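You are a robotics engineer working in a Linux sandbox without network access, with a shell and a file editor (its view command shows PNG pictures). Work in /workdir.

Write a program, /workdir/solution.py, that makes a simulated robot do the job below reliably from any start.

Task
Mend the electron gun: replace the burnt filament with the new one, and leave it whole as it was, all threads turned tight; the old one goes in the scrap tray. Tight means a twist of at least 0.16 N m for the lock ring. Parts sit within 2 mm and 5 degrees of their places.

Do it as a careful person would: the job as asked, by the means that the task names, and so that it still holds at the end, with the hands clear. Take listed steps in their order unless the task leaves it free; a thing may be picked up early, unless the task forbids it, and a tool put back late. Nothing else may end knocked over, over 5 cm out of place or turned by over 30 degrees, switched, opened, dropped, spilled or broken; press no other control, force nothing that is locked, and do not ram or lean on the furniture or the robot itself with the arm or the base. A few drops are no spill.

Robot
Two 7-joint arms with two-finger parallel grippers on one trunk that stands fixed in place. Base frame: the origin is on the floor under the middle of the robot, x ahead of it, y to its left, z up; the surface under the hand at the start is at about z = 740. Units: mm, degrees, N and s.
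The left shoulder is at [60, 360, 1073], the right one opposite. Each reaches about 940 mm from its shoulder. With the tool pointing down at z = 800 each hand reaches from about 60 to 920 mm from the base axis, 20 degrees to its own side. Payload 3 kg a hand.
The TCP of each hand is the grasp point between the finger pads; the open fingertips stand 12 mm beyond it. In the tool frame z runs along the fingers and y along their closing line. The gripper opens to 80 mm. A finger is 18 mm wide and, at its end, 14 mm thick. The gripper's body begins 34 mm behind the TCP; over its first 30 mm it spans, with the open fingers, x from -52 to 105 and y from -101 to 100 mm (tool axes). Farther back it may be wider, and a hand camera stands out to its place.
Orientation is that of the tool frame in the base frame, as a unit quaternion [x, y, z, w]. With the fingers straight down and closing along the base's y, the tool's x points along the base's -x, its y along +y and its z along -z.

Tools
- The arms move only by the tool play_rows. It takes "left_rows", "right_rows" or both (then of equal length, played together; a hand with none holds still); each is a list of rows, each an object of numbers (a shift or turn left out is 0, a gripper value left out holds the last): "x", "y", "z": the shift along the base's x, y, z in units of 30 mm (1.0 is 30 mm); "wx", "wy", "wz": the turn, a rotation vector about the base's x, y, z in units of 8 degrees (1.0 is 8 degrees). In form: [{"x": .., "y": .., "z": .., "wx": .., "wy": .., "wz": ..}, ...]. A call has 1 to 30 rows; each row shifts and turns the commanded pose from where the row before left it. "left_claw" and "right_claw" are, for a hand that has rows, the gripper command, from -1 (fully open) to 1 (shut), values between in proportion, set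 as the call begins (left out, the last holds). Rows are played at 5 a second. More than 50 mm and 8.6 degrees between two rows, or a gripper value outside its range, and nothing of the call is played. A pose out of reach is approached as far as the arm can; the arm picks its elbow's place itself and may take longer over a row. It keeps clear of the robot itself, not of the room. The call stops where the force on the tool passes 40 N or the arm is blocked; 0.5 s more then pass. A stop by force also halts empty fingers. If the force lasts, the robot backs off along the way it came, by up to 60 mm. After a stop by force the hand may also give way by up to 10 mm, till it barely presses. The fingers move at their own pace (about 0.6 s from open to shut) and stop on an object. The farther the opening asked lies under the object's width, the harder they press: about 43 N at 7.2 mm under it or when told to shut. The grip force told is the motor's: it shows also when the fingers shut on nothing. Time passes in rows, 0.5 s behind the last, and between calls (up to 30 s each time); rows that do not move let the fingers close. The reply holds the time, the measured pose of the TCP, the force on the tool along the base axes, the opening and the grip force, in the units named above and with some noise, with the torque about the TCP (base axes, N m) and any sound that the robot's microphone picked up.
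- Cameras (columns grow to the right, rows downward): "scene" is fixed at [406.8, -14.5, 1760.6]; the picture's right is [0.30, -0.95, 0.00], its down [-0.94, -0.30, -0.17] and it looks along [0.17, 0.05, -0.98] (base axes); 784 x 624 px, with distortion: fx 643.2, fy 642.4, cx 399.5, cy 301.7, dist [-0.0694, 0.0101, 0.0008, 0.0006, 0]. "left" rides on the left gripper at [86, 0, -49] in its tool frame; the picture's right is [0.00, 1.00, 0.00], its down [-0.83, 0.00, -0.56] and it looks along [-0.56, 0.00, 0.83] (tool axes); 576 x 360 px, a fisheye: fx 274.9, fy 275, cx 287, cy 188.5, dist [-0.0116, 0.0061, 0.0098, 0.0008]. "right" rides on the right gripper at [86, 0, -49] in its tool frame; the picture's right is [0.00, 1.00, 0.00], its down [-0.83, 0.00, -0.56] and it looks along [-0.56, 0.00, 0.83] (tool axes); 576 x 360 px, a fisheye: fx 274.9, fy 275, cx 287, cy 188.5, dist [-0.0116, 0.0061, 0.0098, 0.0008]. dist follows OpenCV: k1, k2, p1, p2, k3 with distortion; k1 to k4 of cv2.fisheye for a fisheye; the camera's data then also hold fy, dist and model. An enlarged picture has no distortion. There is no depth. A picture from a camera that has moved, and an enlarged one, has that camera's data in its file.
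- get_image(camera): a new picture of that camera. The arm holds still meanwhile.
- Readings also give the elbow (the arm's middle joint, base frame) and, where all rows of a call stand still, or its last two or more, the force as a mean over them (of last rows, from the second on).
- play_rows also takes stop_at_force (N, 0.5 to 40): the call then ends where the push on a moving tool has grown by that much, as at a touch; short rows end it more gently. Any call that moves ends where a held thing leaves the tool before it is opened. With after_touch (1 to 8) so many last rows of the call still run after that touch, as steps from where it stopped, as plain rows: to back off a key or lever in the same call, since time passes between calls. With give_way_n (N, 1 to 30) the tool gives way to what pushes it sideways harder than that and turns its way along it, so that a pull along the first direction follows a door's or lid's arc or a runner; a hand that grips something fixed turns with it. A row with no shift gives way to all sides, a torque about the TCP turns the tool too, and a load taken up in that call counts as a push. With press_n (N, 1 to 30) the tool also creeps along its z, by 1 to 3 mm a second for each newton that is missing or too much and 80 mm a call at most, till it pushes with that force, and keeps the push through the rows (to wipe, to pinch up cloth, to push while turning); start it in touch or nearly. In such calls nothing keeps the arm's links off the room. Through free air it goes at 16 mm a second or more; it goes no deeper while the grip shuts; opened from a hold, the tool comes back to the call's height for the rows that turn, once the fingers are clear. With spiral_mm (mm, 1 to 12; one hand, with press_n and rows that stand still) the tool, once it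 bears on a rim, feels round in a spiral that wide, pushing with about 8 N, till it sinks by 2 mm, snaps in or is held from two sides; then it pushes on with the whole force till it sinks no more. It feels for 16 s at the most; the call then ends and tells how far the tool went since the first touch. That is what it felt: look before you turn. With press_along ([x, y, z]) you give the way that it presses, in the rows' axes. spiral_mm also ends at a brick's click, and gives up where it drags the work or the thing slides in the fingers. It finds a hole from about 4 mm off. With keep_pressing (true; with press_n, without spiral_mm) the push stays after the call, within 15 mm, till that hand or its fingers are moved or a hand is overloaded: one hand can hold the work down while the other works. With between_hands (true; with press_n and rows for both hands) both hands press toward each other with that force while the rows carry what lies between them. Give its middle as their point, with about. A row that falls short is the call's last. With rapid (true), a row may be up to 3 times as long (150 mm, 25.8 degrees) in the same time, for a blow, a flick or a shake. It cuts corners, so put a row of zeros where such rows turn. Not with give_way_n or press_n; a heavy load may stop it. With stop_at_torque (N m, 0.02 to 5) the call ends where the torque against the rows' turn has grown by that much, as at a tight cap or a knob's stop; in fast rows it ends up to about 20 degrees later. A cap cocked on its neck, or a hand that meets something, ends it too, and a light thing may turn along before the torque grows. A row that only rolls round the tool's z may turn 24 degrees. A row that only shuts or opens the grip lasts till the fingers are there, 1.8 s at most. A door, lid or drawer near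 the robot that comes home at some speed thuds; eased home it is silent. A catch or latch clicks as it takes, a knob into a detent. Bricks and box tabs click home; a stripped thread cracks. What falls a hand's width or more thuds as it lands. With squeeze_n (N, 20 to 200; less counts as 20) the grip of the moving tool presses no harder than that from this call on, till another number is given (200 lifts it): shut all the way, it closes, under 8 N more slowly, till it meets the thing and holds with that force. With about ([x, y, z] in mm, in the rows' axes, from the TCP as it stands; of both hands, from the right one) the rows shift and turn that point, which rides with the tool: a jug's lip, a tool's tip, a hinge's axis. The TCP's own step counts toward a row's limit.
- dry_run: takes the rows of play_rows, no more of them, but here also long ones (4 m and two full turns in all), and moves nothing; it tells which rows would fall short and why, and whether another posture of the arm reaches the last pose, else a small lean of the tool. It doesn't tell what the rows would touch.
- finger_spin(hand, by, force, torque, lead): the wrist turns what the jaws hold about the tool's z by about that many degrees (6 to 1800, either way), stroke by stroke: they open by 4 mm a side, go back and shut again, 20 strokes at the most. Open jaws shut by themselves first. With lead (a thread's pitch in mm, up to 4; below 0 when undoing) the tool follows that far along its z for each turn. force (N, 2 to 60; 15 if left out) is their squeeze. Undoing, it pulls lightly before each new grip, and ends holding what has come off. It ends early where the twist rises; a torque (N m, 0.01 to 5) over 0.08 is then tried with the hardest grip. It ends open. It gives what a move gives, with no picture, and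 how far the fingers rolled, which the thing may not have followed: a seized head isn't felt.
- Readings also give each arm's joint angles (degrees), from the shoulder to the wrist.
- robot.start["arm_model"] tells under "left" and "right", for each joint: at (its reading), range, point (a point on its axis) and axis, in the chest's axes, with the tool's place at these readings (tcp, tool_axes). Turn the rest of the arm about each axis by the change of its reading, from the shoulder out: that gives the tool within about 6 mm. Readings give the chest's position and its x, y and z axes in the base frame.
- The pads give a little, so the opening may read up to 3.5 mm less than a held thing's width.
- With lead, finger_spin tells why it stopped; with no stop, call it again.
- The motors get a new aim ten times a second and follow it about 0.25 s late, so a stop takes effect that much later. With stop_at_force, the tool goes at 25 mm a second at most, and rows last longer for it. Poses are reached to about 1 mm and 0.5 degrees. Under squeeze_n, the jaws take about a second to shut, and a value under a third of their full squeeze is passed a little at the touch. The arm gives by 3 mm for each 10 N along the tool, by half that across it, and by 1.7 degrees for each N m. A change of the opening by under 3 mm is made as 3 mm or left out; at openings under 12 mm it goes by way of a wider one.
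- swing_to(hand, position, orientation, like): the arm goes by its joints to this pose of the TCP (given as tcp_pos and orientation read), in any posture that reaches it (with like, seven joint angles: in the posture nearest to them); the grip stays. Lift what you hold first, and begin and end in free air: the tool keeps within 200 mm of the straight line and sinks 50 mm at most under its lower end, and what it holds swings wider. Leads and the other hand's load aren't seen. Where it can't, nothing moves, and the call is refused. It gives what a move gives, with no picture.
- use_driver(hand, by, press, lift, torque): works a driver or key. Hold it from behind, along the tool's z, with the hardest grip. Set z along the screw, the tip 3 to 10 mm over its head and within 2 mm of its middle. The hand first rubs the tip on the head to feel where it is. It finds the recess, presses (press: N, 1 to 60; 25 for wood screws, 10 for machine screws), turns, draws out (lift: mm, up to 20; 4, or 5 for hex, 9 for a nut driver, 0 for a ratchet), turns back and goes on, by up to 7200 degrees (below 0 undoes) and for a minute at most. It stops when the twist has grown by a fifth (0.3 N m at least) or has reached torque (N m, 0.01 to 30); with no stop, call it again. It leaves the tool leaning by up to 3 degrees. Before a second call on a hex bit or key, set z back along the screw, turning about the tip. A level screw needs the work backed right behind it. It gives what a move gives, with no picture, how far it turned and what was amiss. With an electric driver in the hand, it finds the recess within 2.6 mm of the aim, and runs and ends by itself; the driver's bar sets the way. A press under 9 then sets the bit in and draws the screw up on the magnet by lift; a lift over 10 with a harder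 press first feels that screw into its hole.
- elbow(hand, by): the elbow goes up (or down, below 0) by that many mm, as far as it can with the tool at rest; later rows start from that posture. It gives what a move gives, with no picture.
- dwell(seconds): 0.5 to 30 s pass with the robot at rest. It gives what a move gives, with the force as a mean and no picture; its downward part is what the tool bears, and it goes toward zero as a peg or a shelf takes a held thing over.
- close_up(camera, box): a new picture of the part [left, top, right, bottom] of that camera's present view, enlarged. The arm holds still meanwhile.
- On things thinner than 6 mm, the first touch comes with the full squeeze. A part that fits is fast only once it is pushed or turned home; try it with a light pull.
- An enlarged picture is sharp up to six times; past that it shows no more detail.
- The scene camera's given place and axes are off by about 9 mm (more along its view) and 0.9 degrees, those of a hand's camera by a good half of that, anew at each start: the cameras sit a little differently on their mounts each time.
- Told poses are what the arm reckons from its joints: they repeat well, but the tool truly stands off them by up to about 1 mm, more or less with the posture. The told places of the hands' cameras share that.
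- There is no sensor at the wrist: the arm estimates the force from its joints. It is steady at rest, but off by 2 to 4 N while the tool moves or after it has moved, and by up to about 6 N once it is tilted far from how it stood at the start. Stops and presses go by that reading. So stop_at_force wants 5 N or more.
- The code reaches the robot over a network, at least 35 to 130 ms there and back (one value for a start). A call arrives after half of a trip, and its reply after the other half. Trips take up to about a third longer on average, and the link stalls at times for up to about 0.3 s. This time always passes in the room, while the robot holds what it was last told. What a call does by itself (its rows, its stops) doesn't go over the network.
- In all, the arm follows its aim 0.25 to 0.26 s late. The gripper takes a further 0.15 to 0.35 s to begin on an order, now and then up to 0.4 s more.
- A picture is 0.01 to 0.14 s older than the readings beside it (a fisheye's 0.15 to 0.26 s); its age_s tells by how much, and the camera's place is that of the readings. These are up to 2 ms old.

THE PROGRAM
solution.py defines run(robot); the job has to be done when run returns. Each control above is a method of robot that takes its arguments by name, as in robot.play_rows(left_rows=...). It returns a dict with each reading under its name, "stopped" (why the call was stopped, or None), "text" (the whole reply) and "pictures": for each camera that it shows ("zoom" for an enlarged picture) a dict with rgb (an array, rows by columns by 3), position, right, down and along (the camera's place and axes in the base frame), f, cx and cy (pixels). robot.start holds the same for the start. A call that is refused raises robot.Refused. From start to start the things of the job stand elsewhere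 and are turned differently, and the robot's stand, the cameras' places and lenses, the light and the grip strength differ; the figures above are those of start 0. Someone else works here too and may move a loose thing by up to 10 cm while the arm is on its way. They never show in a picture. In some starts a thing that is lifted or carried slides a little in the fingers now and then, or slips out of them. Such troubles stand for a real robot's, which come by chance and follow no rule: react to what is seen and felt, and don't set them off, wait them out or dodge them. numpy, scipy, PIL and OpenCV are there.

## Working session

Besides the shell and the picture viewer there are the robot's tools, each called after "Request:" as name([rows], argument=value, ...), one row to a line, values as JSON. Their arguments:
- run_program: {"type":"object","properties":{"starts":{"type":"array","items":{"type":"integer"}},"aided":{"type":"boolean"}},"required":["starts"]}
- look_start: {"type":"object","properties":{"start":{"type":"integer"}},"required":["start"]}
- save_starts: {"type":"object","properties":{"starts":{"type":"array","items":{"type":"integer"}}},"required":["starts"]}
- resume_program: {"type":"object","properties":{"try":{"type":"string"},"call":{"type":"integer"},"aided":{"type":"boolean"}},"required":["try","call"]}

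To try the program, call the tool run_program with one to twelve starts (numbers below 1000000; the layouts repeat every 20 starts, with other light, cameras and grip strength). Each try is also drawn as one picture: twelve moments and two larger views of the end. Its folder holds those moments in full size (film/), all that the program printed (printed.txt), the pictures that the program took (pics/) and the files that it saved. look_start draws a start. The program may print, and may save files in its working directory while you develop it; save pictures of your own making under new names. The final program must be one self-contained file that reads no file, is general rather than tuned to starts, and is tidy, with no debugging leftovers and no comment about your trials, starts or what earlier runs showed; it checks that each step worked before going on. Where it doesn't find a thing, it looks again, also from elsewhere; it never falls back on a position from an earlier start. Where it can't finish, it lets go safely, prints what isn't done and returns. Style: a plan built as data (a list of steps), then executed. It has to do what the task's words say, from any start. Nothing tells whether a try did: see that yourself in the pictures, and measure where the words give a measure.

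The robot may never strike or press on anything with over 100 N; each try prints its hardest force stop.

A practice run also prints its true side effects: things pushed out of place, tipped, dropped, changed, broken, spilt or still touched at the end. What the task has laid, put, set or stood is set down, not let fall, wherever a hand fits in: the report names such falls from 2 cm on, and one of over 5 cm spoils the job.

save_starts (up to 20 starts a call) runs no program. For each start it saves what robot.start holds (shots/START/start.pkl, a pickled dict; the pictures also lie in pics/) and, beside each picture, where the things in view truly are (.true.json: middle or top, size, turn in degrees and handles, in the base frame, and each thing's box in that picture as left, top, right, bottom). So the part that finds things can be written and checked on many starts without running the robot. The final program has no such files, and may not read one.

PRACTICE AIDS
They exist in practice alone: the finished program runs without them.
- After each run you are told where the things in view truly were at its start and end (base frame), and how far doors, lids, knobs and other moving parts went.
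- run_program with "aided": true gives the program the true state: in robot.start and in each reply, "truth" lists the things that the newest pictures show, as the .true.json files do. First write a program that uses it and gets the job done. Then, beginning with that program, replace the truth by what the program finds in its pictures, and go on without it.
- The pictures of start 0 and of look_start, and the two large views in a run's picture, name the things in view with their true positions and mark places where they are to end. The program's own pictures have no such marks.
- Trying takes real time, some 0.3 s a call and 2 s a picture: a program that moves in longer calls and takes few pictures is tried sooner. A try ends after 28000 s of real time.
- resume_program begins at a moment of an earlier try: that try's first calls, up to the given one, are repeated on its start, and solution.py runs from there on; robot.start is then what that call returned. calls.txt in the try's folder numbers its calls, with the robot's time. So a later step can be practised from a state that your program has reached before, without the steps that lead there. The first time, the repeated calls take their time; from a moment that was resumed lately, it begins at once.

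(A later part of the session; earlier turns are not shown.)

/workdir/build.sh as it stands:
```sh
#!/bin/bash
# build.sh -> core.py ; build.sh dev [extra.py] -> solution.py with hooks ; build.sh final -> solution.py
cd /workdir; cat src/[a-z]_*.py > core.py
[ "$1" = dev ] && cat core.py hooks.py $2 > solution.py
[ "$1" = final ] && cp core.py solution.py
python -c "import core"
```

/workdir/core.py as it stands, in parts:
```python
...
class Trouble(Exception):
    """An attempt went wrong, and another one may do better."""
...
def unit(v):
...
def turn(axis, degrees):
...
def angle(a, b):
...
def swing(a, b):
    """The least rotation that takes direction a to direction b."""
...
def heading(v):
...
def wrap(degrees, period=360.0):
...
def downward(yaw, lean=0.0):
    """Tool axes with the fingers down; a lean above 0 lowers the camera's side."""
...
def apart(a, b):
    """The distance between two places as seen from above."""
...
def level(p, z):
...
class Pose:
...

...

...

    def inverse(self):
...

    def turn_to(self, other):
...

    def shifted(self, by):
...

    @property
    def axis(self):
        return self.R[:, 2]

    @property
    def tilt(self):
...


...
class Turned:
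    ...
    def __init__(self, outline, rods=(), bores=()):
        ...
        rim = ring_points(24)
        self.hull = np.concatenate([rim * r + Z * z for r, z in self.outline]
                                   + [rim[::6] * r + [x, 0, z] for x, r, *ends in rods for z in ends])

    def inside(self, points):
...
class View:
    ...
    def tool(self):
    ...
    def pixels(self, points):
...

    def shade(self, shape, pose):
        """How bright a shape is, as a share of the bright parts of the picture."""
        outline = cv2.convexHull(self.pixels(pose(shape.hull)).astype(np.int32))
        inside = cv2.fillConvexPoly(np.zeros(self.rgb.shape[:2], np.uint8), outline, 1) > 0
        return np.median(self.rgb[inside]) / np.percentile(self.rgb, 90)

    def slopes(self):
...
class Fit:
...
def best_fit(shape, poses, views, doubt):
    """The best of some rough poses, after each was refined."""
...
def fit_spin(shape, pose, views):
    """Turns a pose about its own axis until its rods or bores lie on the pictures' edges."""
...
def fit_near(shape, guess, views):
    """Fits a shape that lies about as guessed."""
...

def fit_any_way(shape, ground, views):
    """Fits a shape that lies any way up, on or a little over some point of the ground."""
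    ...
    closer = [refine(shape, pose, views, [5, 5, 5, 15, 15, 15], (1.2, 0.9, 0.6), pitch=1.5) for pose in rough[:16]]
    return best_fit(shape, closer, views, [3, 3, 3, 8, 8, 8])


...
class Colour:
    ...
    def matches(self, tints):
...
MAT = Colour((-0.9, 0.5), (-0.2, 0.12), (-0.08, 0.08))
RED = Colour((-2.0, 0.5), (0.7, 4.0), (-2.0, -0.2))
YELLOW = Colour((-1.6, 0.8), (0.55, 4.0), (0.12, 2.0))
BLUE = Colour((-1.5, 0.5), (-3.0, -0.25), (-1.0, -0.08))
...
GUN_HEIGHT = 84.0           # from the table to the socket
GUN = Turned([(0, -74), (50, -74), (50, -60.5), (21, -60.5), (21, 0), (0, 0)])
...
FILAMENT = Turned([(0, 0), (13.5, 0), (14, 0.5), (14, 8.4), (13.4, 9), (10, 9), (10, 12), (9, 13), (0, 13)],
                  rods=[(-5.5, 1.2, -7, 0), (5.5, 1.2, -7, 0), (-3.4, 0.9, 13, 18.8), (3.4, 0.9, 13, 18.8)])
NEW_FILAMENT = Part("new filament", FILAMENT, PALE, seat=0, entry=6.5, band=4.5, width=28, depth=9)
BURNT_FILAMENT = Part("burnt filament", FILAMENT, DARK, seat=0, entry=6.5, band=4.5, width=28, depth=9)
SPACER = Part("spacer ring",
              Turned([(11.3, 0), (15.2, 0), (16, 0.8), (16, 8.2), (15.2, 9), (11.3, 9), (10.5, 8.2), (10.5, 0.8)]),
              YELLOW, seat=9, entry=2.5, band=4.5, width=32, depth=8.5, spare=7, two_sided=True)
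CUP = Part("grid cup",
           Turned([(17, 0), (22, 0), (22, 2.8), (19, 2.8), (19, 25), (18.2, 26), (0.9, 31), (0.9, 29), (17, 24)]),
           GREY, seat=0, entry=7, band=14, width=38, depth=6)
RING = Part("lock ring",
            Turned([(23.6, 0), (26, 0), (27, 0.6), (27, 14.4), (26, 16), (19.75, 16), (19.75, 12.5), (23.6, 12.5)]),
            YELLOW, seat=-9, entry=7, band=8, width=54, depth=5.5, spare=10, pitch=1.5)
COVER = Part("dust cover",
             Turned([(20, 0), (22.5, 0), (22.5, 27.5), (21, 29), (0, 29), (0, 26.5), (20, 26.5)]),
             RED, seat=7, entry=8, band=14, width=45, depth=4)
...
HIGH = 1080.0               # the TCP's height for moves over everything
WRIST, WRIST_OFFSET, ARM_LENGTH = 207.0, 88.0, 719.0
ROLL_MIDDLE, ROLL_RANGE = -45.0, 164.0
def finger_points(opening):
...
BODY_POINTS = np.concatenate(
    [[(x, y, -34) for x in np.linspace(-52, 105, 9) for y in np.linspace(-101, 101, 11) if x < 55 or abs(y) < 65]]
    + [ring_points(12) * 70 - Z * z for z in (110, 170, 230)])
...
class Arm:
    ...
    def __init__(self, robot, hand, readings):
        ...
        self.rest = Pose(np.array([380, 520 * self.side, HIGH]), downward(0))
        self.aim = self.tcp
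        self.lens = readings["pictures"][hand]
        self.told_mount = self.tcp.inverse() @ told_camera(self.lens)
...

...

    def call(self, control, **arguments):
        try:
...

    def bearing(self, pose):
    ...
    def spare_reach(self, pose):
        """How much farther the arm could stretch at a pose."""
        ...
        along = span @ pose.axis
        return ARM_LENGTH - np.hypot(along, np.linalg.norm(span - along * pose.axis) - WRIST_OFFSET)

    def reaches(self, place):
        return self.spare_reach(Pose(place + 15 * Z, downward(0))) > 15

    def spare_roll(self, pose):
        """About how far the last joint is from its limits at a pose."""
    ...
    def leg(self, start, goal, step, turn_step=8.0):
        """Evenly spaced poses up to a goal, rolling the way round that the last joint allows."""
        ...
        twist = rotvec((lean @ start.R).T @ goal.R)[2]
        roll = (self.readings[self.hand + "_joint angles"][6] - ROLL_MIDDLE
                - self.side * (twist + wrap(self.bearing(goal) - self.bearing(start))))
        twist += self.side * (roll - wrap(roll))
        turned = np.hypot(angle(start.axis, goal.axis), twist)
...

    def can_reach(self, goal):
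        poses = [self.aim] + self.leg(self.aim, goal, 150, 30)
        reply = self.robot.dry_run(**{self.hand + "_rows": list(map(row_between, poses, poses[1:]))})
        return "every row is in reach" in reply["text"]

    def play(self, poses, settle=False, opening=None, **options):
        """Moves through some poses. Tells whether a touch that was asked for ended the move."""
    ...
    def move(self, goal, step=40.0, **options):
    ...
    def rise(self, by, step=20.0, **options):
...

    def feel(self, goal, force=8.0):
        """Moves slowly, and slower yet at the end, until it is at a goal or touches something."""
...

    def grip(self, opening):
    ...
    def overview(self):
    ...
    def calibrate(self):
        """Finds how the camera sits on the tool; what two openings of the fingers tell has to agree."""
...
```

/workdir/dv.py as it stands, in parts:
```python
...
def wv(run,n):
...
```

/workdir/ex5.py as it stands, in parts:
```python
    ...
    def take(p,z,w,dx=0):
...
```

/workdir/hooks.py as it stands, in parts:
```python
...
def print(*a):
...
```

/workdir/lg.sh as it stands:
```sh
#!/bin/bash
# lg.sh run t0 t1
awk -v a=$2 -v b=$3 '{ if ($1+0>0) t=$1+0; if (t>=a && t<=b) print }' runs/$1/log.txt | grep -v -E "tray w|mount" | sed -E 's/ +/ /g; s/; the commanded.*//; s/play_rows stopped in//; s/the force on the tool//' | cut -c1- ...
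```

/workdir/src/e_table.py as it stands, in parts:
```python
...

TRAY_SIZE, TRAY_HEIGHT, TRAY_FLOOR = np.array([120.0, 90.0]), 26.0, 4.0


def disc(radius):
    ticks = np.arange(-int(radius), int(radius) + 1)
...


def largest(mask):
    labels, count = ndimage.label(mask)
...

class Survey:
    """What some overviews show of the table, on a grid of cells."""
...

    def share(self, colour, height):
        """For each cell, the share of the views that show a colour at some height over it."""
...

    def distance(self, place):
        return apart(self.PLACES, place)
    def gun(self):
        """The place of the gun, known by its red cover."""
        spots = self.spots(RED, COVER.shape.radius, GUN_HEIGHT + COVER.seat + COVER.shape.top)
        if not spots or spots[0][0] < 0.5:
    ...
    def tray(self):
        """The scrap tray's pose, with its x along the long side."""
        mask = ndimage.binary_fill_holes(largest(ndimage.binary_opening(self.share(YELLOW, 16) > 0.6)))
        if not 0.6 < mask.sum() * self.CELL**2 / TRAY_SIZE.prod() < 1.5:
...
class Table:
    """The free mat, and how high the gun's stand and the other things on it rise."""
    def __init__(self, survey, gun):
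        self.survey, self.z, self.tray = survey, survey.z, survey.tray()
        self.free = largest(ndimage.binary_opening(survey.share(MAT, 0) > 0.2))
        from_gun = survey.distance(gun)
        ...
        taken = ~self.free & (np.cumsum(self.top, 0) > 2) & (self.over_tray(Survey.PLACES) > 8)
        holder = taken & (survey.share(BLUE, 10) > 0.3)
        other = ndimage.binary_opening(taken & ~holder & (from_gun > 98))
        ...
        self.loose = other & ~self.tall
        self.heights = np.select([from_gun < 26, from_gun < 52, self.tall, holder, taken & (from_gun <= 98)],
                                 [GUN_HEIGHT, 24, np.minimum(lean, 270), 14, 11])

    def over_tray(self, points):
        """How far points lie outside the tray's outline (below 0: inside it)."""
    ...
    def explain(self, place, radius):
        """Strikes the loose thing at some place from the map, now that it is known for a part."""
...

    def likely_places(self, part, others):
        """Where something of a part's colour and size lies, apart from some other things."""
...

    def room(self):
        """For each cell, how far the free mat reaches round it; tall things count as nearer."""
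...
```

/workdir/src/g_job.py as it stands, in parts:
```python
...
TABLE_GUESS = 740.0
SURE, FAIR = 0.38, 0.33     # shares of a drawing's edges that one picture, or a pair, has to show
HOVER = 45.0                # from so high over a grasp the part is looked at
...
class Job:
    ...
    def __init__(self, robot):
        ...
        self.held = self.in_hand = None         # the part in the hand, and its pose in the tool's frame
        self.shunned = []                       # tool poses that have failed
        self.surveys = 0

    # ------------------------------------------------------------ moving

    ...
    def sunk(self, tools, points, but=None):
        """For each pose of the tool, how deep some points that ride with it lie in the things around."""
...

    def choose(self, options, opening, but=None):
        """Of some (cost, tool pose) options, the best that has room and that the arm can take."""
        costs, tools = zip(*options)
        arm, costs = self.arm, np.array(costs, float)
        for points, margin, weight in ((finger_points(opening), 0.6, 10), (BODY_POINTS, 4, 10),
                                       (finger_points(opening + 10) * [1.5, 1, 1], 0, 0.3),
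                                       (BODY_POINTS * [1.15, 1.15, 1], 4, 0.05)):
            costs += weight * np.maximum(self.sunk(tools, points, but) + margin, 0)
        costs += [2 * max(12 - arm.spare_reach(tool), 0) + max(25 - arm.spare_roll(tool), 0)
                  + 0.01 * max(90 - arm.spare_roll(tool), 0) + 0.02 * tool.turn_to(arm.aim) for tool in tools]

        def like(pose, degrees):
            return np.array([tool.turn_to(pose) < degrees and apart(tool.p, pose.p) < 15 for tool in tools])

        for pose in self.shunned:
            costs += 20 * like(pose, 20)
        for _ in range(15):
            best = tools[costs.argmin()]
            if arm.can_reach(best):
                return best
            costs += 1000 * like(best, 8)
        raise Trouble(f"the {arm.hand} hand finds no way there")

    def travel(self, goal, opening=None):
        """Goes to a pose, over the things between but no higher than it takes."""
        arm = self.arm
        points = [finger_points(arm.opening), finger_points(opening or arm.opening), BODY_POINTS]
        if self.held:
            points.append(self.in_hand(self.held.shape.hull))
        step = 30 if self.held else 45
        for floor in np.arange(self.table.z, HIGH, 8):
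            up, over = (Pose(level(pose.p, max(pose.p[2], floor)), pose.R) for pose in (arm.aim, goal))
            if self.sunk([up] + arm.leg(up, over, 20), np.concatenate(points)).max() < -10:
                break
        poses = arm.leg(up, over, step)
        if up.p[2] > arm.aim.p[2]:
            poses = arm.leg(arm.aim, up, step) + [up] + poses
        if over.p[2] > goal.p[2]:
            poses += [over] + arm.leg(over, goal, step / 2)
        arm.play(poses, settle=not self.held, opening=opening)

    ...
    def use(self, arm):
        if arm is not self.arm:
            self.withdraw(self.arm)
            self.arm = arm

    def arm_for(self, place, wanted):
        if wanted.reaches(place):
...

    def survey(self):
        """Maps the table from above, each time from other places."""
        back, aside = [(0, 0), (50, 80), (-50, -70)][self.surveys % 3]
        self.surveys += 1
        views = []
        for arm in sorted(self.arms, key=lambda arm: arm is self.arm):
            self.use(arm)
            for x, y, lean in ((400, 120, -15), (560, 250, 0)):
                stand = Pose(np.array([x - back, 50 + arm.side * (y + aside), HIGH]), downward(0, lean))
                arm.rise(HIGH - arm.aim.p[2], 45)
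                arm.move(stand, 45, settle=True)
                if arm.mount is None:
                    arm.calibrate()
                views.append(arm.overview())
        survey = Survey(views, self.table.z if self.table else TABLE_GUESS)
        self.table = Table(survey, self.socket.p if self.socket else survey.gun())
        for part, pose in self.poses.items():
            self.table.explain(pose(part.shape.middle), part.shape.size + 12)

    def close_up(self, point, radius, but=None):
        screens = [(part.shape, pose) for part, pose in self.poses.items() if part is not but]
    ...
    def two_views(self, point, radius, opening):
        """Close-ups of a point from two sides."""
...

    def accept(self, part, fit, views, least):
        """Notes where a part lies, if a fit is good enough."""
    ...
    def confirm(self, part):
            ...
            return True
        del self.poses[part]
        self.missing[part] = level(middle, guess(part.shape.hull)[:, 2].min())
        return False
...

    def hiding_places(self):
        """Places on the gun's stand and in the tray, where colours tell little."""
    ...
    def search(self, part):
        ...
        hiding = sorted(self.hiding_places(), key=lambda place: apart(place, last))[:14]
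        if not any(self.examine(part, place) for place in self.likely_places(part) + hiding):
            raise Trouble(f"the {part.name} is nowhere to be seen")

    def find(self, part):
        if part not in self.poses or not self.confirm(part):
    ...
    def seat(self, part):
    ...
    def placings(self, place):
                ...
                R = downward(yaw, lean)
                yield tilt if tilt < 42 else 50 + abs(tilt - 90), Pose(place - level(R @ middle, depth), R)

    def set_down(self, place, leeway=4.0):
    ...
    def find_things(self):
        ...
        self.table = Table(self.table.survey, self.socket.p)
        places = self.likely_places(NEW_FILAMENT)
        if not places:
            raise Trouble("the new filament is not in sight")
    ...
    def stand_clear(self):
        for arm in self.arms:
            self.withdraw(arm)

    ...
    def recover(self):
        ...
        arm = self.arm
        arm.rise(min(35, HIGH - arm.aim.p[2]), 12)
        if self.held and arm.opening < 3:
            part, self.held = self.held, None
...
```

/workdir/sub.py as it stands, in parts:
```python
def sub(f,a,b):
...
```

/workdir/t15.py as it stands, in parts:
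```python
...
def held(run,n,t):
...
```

```bash
cd /workdir; cp -r src tmp/src_v1; python - <<'E'
from sub import sub
# ---- fits
sub('c','''    return best_fit(shape, closer, views, [3, 3, 3, 8, 8, 8])
''','''    fits = [best_fit(shape, [pose], views, [3, 3, 3, 8, 8, 8]) for pose in closer]
    fits = sorted((fit for fit in fits if possible(fit.pose)), key=lambda fit: -fit.merit)[:4]
    for fit in fits:
        # The told places of two views differ by more than an edge is wide, so each view judges alone.
        alone = [best_fit(shape, [fit.pose], [view], [0.5] * 6) for view in views]
        fit.shown, fit.due = sum(one.shown for one in alone), sum(one.due for one in alone)
    return max(fits, key=lambda fit: fit.merit, default=Fit(rough[0], 0, 0))
''')
sub('c',"def fit_any_way(shape, ground, views):","def fit_any_way(shape, ground, views, possible):")
sub('c','''    def shade(self, shape, pose):
        """How bright a shape is, as a share of the bright parts of the picture."""
        outline = cv2.convexHull(self.pixels(pose(shape.hull)).astype(np.int32))
        inside = cv2.fillConvexPoly(np.zeros(self.rgb.shape[:2], np.uint8), outline, 1) > 0
        return np.median(self.rgb[inside]) / np.percentile(self.rgb, 90)
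''','''    def covered(self, shape, pose, margin=0):
        """The pixels that a shape covers, and so many more around them."""
        outline = cv2.convexHull(self.pixels(pose(shape.hull)).astype(np.int32))
        inside = cv2.fillConvexPoly(np.zeros(self.rgb.shape[:2], np.uint8), outline, 1)
        return cv2.dilate(inside, np.ones((2 * margin + 1,) * 2, np.uint8)) > 0

    def shade(self, shape, pose):
        """How bright a shape is, as a share of the bright parts of the picture."""
        return np.median(self.rgb[self.covered(shape, pose)]) / np.percentile(self.rgb, 90)
''')
# ---- table
s=open('src/e_table.py').read()
a=s.index('    def share(self, colour'); b=s.index('    def distance(')
s=s[:a]+'''    def coloured(self, colour):
        return [colour.matches(tints) for tints in self.tints]

    def changed(self, before, known):
        """The pixels that differ from an earlier survey's from the same places, but for some known things."""
        masks = []
        for view, now, then in zip(self.views, self.tints, before.tints):
            mask = ndimage.binary_opening(np.linalg.norm((now - then) * [1, 1.5, 3], axis=-1) > 0.3, np.ones((3, 3)))
            for shape, pose in known:
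                mask &= ~view.covered(shape, pose, 5)
            masks.append(mask)
        return masks

    def share(self, masks, height):
        """For each cell, the share of the views that have their mask set at some height over it."""
        points = np.dstack([self.PLACES, np.full(self.PLACES.shape[:2], self.z + height)])
        hits = seen = 0.0
        for view, usable, mask in zip(self.views, self.usable, masks):
            layers = np.dstack([usable & mask, usable]).astype(np.float32)
            found = cv2.remap(layers, view.pixels(points).astype(np.float32), None, cv2.INTER_LINEAR)
            hits, seen = hits + found[..., 0], seen + found[..., 1]
        return hits / np.maximum(seen, 1)

    def around(self, share, inner, outer):
        """For each cell, the mean of a share between two distances from it."""
        radii = np.hypot(*np.ogrid[-15:16, -15:16]) * self.CELL
        ring = ((radii >= inner) & (radii <= outer)).astype(np.float32)
        return cv2.filter2D(share.astype(np.float32), -1, ring / ring.sum())

    def spots(self, masks, radius, height, weight=1.0):
        """(score, place) of the round spots in some masks, the clearest first."""
        share = self.share(masks, height)
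        score = weight * (self.around(share, 0, radius) - self.around(share, radius + 7, radius + 16))
        found = []
        while score.max() > 0.12 and len(found) < 4:
            place = self.PLACES[np.unravel_index(score.argmax(), score.shape)]
            found.append((score.max(), level(place, self.z)))
            score[self.distance(place) < radius + 15] = 0
        return found

'''+s[b:]
a=s.index('def disc('); b=s.index('def largest'); s=s[:a]+s[b:]
a=s.index('    def likely_places'); b=s.index('    def room(')
s=s[:a]+'''    def likely_places(self, part, known, before=None):
        """Where something has appeared since an earlier survey, and where a part's colour lies on the mat."""
        survey, radius = self.survey, part.shape.radius
        allowed = ndimage.binary_erosion(self.top, iterations=3) & ~ndimage.binary_erosion(self.tall, iterations=2)
        coloured = survey.coloured(part.colour)
        for view, mask in zip(survey.views, coloured):
            for shape, pose in known:
                mask &= ~view.covered(shape, pose, 2)
        on_mat = np.minimum(2 * survey.around(self.free, radius + 7, radius + 16), 1) ** 2
        spots = survey.spots(coloured, radius, 13, allowed * on_mat * (self.over_tray(Survey.PLACES) > 10))
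        if before:
            fresh = survey.spots(survey.changed(before, known), radius, 15, allowed)
            spots += [(score + 0.2, place) for score, place in fresh]
        places = []
        for _, place in sorted(spots, key=lambda spot: -spot[0]):
            if all(apart(place, other) > 15 for other in places):
                places.append(place)
        return places

'''+s[b:]
open('src/e_table.py','w').write(s)
sub('e',"self.spots(RED, ","self.spots(self.coloured(RED), ")
sub('e',"        mask = ndimage.binary_fill_holes(largest(ndimage.binary_opening(self.share(YELLOW, 16) > 0.6)))","        mask = ndimage.binary_fill_holes(largest(ndimage.binary_opening(self.share(self.coloured(YELLOW), 16) > 0.6)))")
sub('e',"survey.share(MAT, 0)","survey.share(survey.coloured(MAT), 0)")
sub('e',"survey.share(BLUE, 10)","survey.share(survey.coloured(BLUE), 10)")
sub('e','''        self.heights = np.select([from_gun < 26, from_gun < 52, self.tall, holder, taken & (from_gun <= 98)],
                                 [GUN_HEIGHT, 24, np.minimum(lean, 270), 14, 11])
''','''        # Nothing is known of what stands beside and behind the table.
        beyond = ndimage.binary_dilation(~self.top & (np.cumsum(self.top[::-1], 0)[::-1] == 0), iterations=4)
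        self.heights = np.select(
            [beyond, from_gun < 26, from_gun < 52, self.tall, holder, taken & (from_gun <= 98)],
            [TALLEST, GUN_HEIGHT, 24, np.minimum(lean, TALLEST), 14, 11])
''')
sub('e','''TRAY_SIZE, TRAY_HEIGHT, TRAY_FLOOR = np.array([120.0, 90.0]), 26.0, 4.0
''','''TRAY_SIZE, TRAY_HEIGHT, TRAY_FLOOR = np.array([120.0, 90.0]), 26.0, 4.0
TALLEST = 270.0
''')
# ---- arm
sub('f',"WRIST, WRIST_OFFSET, ARM_LENGTH = 207.0, 88.0, 719.0","UPPER_ARM, FOREARM, FOREARM_KINK, WRIST_OFFSET, WRIST = 326.6, 392.8, 12.1, 88.0, 207.0")
sub('f',"return ARM_LENGTH - np.hypot","return UPPER_ARM + FOREARM - np.hypot")
sub('f','''    def reaches(self, place):''','''    def pulled_in(self, pose):
        """A pose in free air, moved toward the shoulder until the arm can take it."""
        inward = unit(level(self.shoulder - pose.p, 0))
        poses = [pose.shifted(by * inward) for by in range(0, 300, 4)]
        return next((pose for pose in poses if self.spare_reach(pose) > 6), pose)

    def wrist_bend(self, pose):
        """About how far the wrist is bent down from the forearm at a pose; below 0 it is apt to flip."""
        span = pose.p - WRIST * pose.axis - self.shoulder
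        out = unit(level(span, 0))
        span = span - WRIST_OFFSET * out
        length = np.linalg.norm(span)
        corner = np.arccos(np.clip((length**2 + FOREARM**2 - UPPER_ARM**2) / (2 * length * FOREARM), -1, 1))
        dip = corner + np.radians(FOREARM_KINK) - np.arcsin(span[2] / length)
        return np.degrees(np.arcsin(-pose.axis @ (np.sin(dip) * out + np.cos(dip) * Z)))

    @property
    def contorted(self):
        return np.abs(self.joints[0:5:2]).max() > 110

    def reaches(self, place):''')
sub('f','''    def call(self, control''','''    @property
    def joints(self):
        return np.array(self.readings[self.hand + "_joint angles"], float)

    def call(self, control''')
sub('f','''        roll = (self.readings[self.hand + "_joint angles"][6] - ROLL_MIDDLE
                - self.side * (twist + wrap(self.bearing(goal) - self.bearing(start))))
''','''        roll = self.joints[6] - ROLL_MIDDLE - self.side * (twist + wrap(self.bearing(goal) - self.bearing(start)))
''')
sub('f','''        self.aim = self.tcp
        self.lens''','''        self.aim, self.easy_joints = self.tcp, self.joints
        self.lens''')
sub('f','''        poses = [self.aim] + self.leg(self.aim, goal, 150, 30)
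''','''        """Whether the arm can come down to a pose from above, and back up from it."""
        above = goal.shifted(Z * 45)
        upright = self.pulled_in(Pose(above.p + Z * 45, swing(goal.axis, -Z) @ goal.R))
        poses = [self.aim] + self.leg(self.aim, above, 150, 30) + [goal, above, upright]
''')
sub('f','''    def feel(self''','''    def climb(self, z, step=45.0):
        """Rises to some height, and draws in as far as that takes."""
        if z > self.aim.p[2] + 2:
            self.play(map(self.pulled_in, self.leg(self.aim, Pose(level(self.aim.p, z), self.aim.R), step)))

    def withdraw(self):
        """Goes up and aside to its resting place, and into an easy posture."""
        try:
            if np.linalg.norm(self.aim.p - self.rest.p) > 10:
                self.climb(HIGH)
                self.move(self.rest, 45)
        except Trouble:
            if self.aim.p[2] < HIGH - 60:
                raise
        if self.contorted or np.linalg.norm(self.aim.p - self.rest.p) > 10:
            self.call("swing_to", hand=self.hand, position=self.rest.p.tolist(), like=self.easy_joints.tolist(),
                      orientation=Rotation.from_matrix(self.rest.R).as_quat().tolist())
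            self.aim = self.tcp

    def feel(self''')
# ---- job
s=open('src/g_job.py').read()
def cut(a,b,new):
    global s
    i=s.index(a); j=s.index(b,i); s=s[:i]+new+s[j:]
cut('        self.shunned = []','    # ------------------------------------------------------------ moving','''        self.shares = {}                        # how well each part showed when it was last seen
        self.shunned = []                       # tool poses that have failed
        self.first = None                       # the first survey of the table
        self.vacated = []                       # shapes and poses of the parts in it
        self.outlooks = 0

''')
cut('    def choose','    def arm_for','''    def choose(self, options, opening, but=None):
        """Of some (cost, tool pose) options, the best that has room and that the arm can take."""
        costs, tools = zip(*options)
        arm, costs = self.arm, np.array(costs, float)
        for points, margin, weight in ((finger_points(opening), 0.6, 10), (BODY_POINTS, 4, RULED_OUT),
                                       (finger_points(opening + 10) * [1.5, 1, 1], 0, 0.3),
                                       (BODY_POINTS * [1.15, 1.15, 1], 4, 0.05)):
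            costs += weight * np.ceil(2 * np.maximum(self.sunk(tools, points, but) + margin, 0)) / 2
        costs += [2 * max(12 - arm.spare_reach(tool), 0) + RULED_OUT * (arm.spare_reach(tool) < -10)
                  + max(25 - arm.spare_roll(tool), 0) + 0.01 * max(90 - arm.spare_roll(tool), 0)
                  + 0.5 * max(10 - arm.wrist_bend(tool), 0) + 0.02 * tool.turn_to(arm.aim) for tool in tools]

        def like(pose, degrees):
            return np.array([tool.turn_to(pose) < degrees and apart(tool.p, pose.p) < 15 for tool in tools])

        for pose in self.shunned:
            costs += 20 * like(pose, 20)
        while costs.min() < RULED_OUT / 2:
            best = tools[costs.argmin()]
            if arm.can_reach(best):
                return best
            costs += RULED_OUT * like(best, 11)
        raise Trouble(f"the {arm.hand} hand finds no way there")

    def travel(self, goal, opening=None):
        """Goes to a pose, over the things between but no higher than it takes. While a part is
        astray or the tool leans, it goes slowly and stops at a touch."""
        arm = self.arm
        points = [finger_points(arm.opening), finger_points(opening or arm.opening), BODY_POINTS]
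        if self.held:
            points.append(self.in_hand(self.held.shape.hull))
        for floor in np.arange(self.table.z, HIGH, 8):
            up, over = (arm.pulled_in(Pose(level(pose.p, floor), pose.R)) if floor > pose.p[2] else pose
                        for pose in (arm.aim, goal))
            if self.sunk([up] + arm.leg(up, over, 20), np.concatenate(points)).max() < -10:
                break
        wary = bool(self.missing) or max(angle(pose.axis, -Z) for pose in (up, over)) > 8
        step = 30 if self.held or wary else 45
        poses = arm.leg(up, over, step, 4 if wary else 8)
        if up is not arm.aim:
            poses = arm.leg(arm.aim, up, step) + [up] + poses
        if over is not goal:
            poses += [over] + arm.leg(over, goal, step / 2)
        if arm.play(poses, settle=not self.held, opening=opening, **({"stop_at_force": 18} if wary else {})):
            self.shunned.append(goal)
            raise Trouble(f"the {arm.hand} arm touched something on its way")

    def use(self, arm):
        if arm is not self.arm or arm.contorted:
            self.arm.withdraw()
            self.arm = arm

''')
cut('    def survey','    def close_up','''    def survey(self):
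        """Maps the table from above."""
        back, aside = OUTLOOKS[self.outlooks % len(OUTLOOKS)]
        views = {}
        for arm in self.arms[::-1]:
            self.use(arm)
            arm.climb(HIGH)
            for x, y, lean in ((400, 120, -15), (560, 250, 0)):
                arm.move(Pose(np.array([x - back, 50 + arm.side * (y + aside), HIGH]), downward(0, lean)), 45, settle=True)
                if arm.mount is None:
                    arm.calibrate()
                arm.grip(30)
                views[arm, x] = arm.overview()
        survey = Survey(list(views.values()), self.table.z if self.table else TABLE_GUESS)
        self.table = Table(survey, self.socket.p if self.socket else survey.gun())
        for part, pose in self.poses.items():
            self.table.explain(pose(part.shape.middle), part.shape.size + 12)

''')
cut('    def accept','    def hiding_places','''    def possible(self, part, pose):
        """Whether a part can lie so: on the table, on something low or on the gun, and not inside the gun."""
        lowest = pose(part.shape.hull)[:, 2].min() - self.table.z
        if self.socket is None:
            return True
        body = self.socket.inverse()(pose(part.shape.body) + 2 * Z)
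        highest = GUN_HEIGHT + 35 if apart(pose.p, self.socket.p) < 30 else 30
        return -3 < lowest < highest and GUN.inside(body).mean() < 0.05

    def accept(self, part, fit, views, least):
        """Notes where a part lies, if a fit is good enough."""
        if fit.share < least or not self.possible(part, fit.pose):
            return False
        pose = fit_spin(part.shape, fit.pose, views).pose if part.shape.rods else fit.pose
        if part.two_sided and pose.tilt > 90:
            pose = pose @ Pose(Z * part.shape.top, turn(X, 180))
        self.poses[part], self.shares[part] = pose, fit.share
        self.missing.pop(part, None)
        self.table.explain(pose(part.shape.middle), part.shape.size + 12)
        return True

    def confirm(self, part):
        """Looks whether a part lies as it is thought to, and notes it as missing if not."""
        guess = self.poses[part]
        middle = guess(part.shape.middle)
        views = [self.close_up(middle, part.shape.size + 13, but=part)]
        fit = fit_near(part.shape, guess, views)
        as_seen = part in self.shares and apart(fit.pose.p, guess.p) < 2 and angle(fit.pose.axis, guess.axis) < 4
        if self.accept(part, fit, views, FAINT if as_seen else SURE):
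            return True
        del self.poses[part]
        self.missing[part] = level(middle, guess(part.shape.hull)[:, 2].min())
        return False

    def examine(self, part, ground):
        """Looks for a part that lies any way up at some place."""
        self.use(self.arm_for(ground, self.arm))
        try:
            views = self.two_views(ground + Z * (part.shape.middle[2] + 6), part.shape.size + 22, part.opening)
        except Trouble as trouble:
            print(f"Looking for the {part.name}: {trouble}")
            self.recover()
            return False
        fit = fit_any_way(part.shape, ground, views, lambda pose: self.possible(part, pose))
        if part.shape is FILAMENT and fit.shown:
            dark = np.mean([view.shade(FILAMENT, fit.pose) for view in views]) < 0.45
            if dark != (part is BURNT_FILAMENT):
                return False
        return self.accept(part, fit, views, FAIR)

    def known_things(self):
        return [(part.shape, pose) for part, pose in self.poses.items()]

''')
cut('        if not any(self.examine(part, place)','    def find(','''        places = self.table.likely_places(part, self.known_things() + self.vacated, self.first)
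        if not any(self.examine(part, place) for place in places + hiding):
            raise Trouble(f"the {part.name} is nowhere to be seen")

''')
open('src/g_job.py','w').write(s)
sub('g',"SURE, FAIR = 0.38, 0.33     # shares of a drawing's edges that one picture, or a pair, has to show",
"""OUTLOOKS = [(0, 0), (50, 80), (-50, -70)]
RULED_OUT = 1e4
SURE, FAIR, FAINT = 0.38, 0.33, 0.25    # shares of a drawing's edges that one picture, a pair, or a second look must show""")
sub('g',"""        self.withdraw(self.arm)
        self.survey()
""","""        self.arm.withdraw()
        self.outlooks += 1
        self.survey()
""")
sub('g',"        self.outlooks = 0\n","        self.outlooks = -1\n")
sub('g',"            self.withdraw(arm)","            arm.withdraw()")
sub('g',"        del self.poses[part]\n        self.held, self","        del self.poses[part], self.shares[part]\n        self.held, self")
sub('g',"""        places = self.likely_places(NEW_FILAMENT)
""","""        self.first, self.vacated = self.table.survey, [(COVER.shape, self.poses[COVER]), (RING.shape, self.seat(RING))]
        places = self.table.likely_places(NEW_FILAMENT, self.vacated)
""")
sub('g',"        arm.rise(min(35, HIGH - arm.aim.p[2]), 12)\n","        arm.climb(min(arm.aim.p[2] + 35, HIGH), 12)\n")
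sub('g',"""                yield tilt if tilt < 42 else 50 + abs(tilt - 90), Pose(place - level(R @ middle, depth), R)
""","""                # A part that will need another grip lies best across the arm's way to it.
                across = 10 * abs(np.cos(np.radians(yaw - heading(place - self.arm.shoulder))))
                yield tilt if tilt < 42 else 50 + abs(tilt - 90) + across, Pose(place - level(R @ middle, depth), R)
""")
sub('b',"""        self.hull = np.concatenate([rim * r + Z * z for r, z in self.outline]
                                   + [rim[::6] * r + [x, 0, z] for x, r, *ends in rods for z in ends])
""","""        self.body = np.concatenate([rim * r + Z * z for r, z in self.outline])
        self.hull = np.concatenate([self.body] + [rim[::6] * r + [x, 0, z] for x, r, *ends in rods for z in ends])
""")
E
./build.sh
cat > t17.py <<'E'
from dv import *
import re,sys
PARTS={p.name:p for p in (NEW_FILAMENT,BURNT_FILAMENT,SPACER,CUP,RING,COVER)}
for s in (81,82,83,86,88,93,94):
    run=f'016_start{s}'; L=open(f'runs/{run}/log.txt').read().split('\n')
    sv=[(i,int(m[1])) for i,l in enumerate(L) if (m:=re.search(r'spots w(\d+)',l)) and i>12]
    first=Survey([wv(run,n) for n in (3,4,7,8)],740); gun=level(first.gun(),824); 
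    c=wv(run,10).poses['dust cover'].p; gun=level(c,824)
    vac=[(COVER.shape,Pose(gun+7*Z)),(RING.shape,Pose(gun-9*Z))]
    print(s,'first',[p[:2].tolist() for p in Table(first,gun).likely_places(NEW_FILAMENT,vac)])
    for i,n in sv:
        vs=[wv(run,n-k) for k in (3,2,1,0)]; vs.sort(key=lambda v:v.hand)
        nxt=next(l for l in L[i+1:] if ' x2 ' in l or 'Not done' in l); 
        m=re.search(r'x2 (.*?) \[',nxt)
        if not m: continue
        part=PARTS[m[1]]; same=np.linalg.norm(vs[0].tool.p-first.views[0].tool.p)<5
        S=Survey(vs,740); T=Table(S,gun); known=[(PARTS[k].shape,P) for k,P in vs[-1].poses.items()]
        for sh,P in known: T.explain(P(sh.middle),sh.size+12)
        inj=[l for l in L[:i] if 'INJ' in l][-1]
        print('  ',n,part.name,'same' if same else '',[p[:2].astype(int).tolist() for p in T.likely_places(part,known+vac,first if same else None)],inj.split('truth')[-1][-28:])
E
python t17.py
```

```text
81 first [[654.0, -69.0], [945.0, 312.0], [861.0, -84.0], [891.0, 267.0]]
   32 spacer ring  []  [-722.0, -464.0, 16.0] 90
   50 spacer ring  []  [-722.0, -464.0, 16.0] 90
   78 spacer ring same [[819, -96], [789, -87], [729, -198], [822, -144]]  [-722.0, -464.0, 16.0] 90
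   103 spacer ring  [[813, -207]]  [-722.0, -464.0, 16.0] 90
   112 spacer ring  []  [-722.0, -464.0, 16.0] 90
   121 spacer ring same [[804, -213], [825, -132], [924, -138], [759, -204]]  [-722.0, -464.0, 16.0] 90
   130 spacer ring  []  [-722.0, -464.0, 16.0] 90
   139 spacer ring  []  [-722.0, -464.0, 16.0] 90
   148 spacer ring same [[816, -159], [801, -207], [825, -129], [756, -198]]  [-722.0, -464.0, 16.0] 90
   157 spacer ring  []  [-722.0, -464.0, 16.0] 90
   166 spacer ring  []  [-722.0, -464.0, 16.0] 90
   175 spacer ring same [[825, -126], [753, -198], [810, -180], [804, -213]]  [-722.0, -464.0, 16.0] 90
   184 spacer ring  []  [-722.0, -464.0, 16.0] 90
   193 spacer ring  []  [-722.0, -464.0, 16.0] 90
   202 spacer ring same [[831, -108], [798, -87], [816, -153], [750, -201]]  [-722.0, -464.0, 16.0] 90
   211 spacer ring  [[813, -210]]  [-722.0, -464.0, 16.0] 90
   220 spacer ring  []  [-722.0, -464.0, 16.0] 90
   229 spacer ring same [[828, -123], [810, -192], [924, -138], [816, -159]]  [-722.0, -464.0, 16.0] 90
   238 spacer ring  [[813, -210]]  [-722.0, -464.0, 16.0] 90
   247 spacer ring  []  [-722.0, -464.0, 16.0] 90
   256 spacer ring same [[831, -114], [816, -159], [807, -189], [723, -183]]  [-722.0, -464.0, 16.0] 90
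   265 spacer ring  []  [-722.0, -464.0, 16.0] 90
   274 spacer ring  []  [-722.0, -464.0, 16.0] 90
   283 spacer ring same [[825, -123], [753, -198], [804, -213], [723, -165]]  [-722.0, -464.0, 16.0] 90
   292 spacer ring  [[813, -210]]  [-722.0, -464.0, 16.0] 90
   301 spacer ring  []  [-722.0, -464.0, 16.0] 90
   310 spacer ring same [[723, -192], [801, -87], [831, -111], [807, -204]]  [-722.0, -464.0, 16.0] 90
   319 spacer ring  []  [-722.0, -464.0, 16.0] 90
   328 spacer ring  []  [-722.0, -464.0, 16.0] 90
   349 spacer ring same [[828, -126], [804, -207], [810, -174], [723, -177]]  [-722.0, -464.0, 16.0] 90
   386 spacer ring  []  [-722.0, -464.0, 16.0] 90
82 first [[525.0, -33.0], [783.0, -204.0], [789.0, -150.0], [840.0, 186.0]]
   22 lock ring  [[456, 96], [702, -222], [747, -195]]  [457.0, 97.0, 748.0] 0
   35 grid cup  [[312, 150], [1005, 708], [576, 141], [357, -519]]  [457.0, 97.0, 748.0] 0
   52 burnt filament same [[627, -135], [699, -84], [675, -210], [885, -246], [561, 108], [900, -306], [561, 78], [630, 159]]  [702.0, -163.0, 755.0] 144
   84 spacer ring  [[519, 81], [702, -222], [750, -192]]  [523.0, 83.0, 744.0] 0
   102 lock ring  [[708, -216], [747, -192]]  [504.0, -179.0, 27.0] 90
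   129 lock ring same [[699, -102], [522, -24], [741, -150], [642, -141], [708, -219], [747, -195]]  [504.0, -179.0, 27.0] 90
   163 lock ring  [[711, -219], [750, -195]]  [504.0, -179.0, 27.0] 90
   197 lock ring  [[708, -216], [747, -192]]  [504.0, -179.0, 27.0] 90
   231 lock ring same [[696, -99], [741, -174], [519, -24], [684, -204], [708, -219]]  [504.0, -179.0, 27.0] 90
   265 lock ring  [[702, -222], [741, -198]]  [504.0, -179.0, 27.0] 90
   299 lock ring  [[705, -219], [747, -192]]  [504.0, -179.0, 27.0] 90
83 first [[525.0, -99.0], [687.0, 501.0], [663.0, 108.0], [666.0, 207.0]]
   43 spacer ring  [[438, 174]]  [439.0, 185.0, 744.0] 180
   57 grid cup  [[336, 228], [612, 153], [528, 237], [975, -225]]  [336.0, 219.0, 756.0] 162
   69 grid cup same [[336, 219], [519, -93], [672, 57], [633, 63], [528, 237], [525, 147], [672, 228]]  [336.0, 219.0, 756.0] 162
   77 grid cup  [[339, 225], [933, -420], [612, 240], [687, 495]]  [336.0, 219.0, 756.0] 162
   85 grid cup  [[336, 228], [612, 153], [525, 237], [975, -216]]  [336.0, 219.0, 756.0] 162
   97 grid cup same [[336, 219], [519, -93], [630, 63], [597, -36], [528, 237], [528, 150], [957, -408]]  [336.0, 219.0, 756.0] 162
   105 grid cup  [[339, 225], [930, -420], [612, 240], [687, 498]]  [336.0, 219.0, 756.0] 162
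86 first [[426.0, -126.0], [783.0, -246.0], [978.0, 474.0], [783.0, -216.0]]
   33 grid cup  [[951, 612], [786, -246], [525, -45], [789, 138]]  [552.0, 129.0, 760.0] 98
   39 grid cup  [[555, 135], [525, 42], [981, 261], [357, 615]]  [552.0, 129.0, 760.0] 98
88 first [[534.0, 48.0], [741.0, -132.0], [738.0, -99.0], [930.0, 468.0]]
   24 grid cup  [[879, 414], [882, -456], [936, -459], [852, -192]]  [462.0, 108.0, 756.0] 162
   32 grid cup  [[468, 114], [528, 105], [525, 189], [306, -465]]  [462.0, 108.0, 756.0] 162
   49 burnt filament same [[621, 30], [960, -369], [960, -417], [690, -75], [513, 111], [510, 159], [516, 189]]  [625.0, 35.0, 752.0] 30
   130 burnt filament  [[510, 141], [516, 189], [849, -219], [513, 111]]  [625.0, 35.0, 752.0] 30
   154 burnt filament  [[621, 33], [516, 108], [189, 336], [510, 159]]  [625.0, 35.0, 752.0] 30
93 first [[492.0, -147.0], [726.0, -159.0], [717.0, 231.0], [723.0, -129.0]]
   17 dust cover  [[330, -21], [804, -198]]  [333.0, -25.0, 754.0] 180
   32 lock ring  [[411, 54]]  [414.0, 56.0, 748.0] 180
   47 grid cup same [[498, 81], [696, -312], [738, -315], [951, 618], [699, -189], [525, -42], [231, 615], [525, 42]]  [505.0, 84.0, 760.0] 98
   53 grid cup  [[522, -42], [834, -225], [717, 225], [720, -126]]  [505.0, 84.0, 760.0] 98
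94 first [[453.0, -168.0], [918.0, -189.0], [690.0, -3.0], [975.0, -282.0]]
   17 dust cover  [[270, 141]]  [272.0, 143.0, 754.0] 180
   40 spacer ring  [[546, -108]] ring at [ -1.2 -53.2  37.9] 
   76 spacer ring same [[492, -141], [969, -480], [969, -447], [966, -402]] ring at [ -1.2 -53.2  37.9] 
   98 new filament  [[576, -129], [942, -498], [693, 39], [699, 69]] t at [ -69.2 -160.8   16.4] 
```

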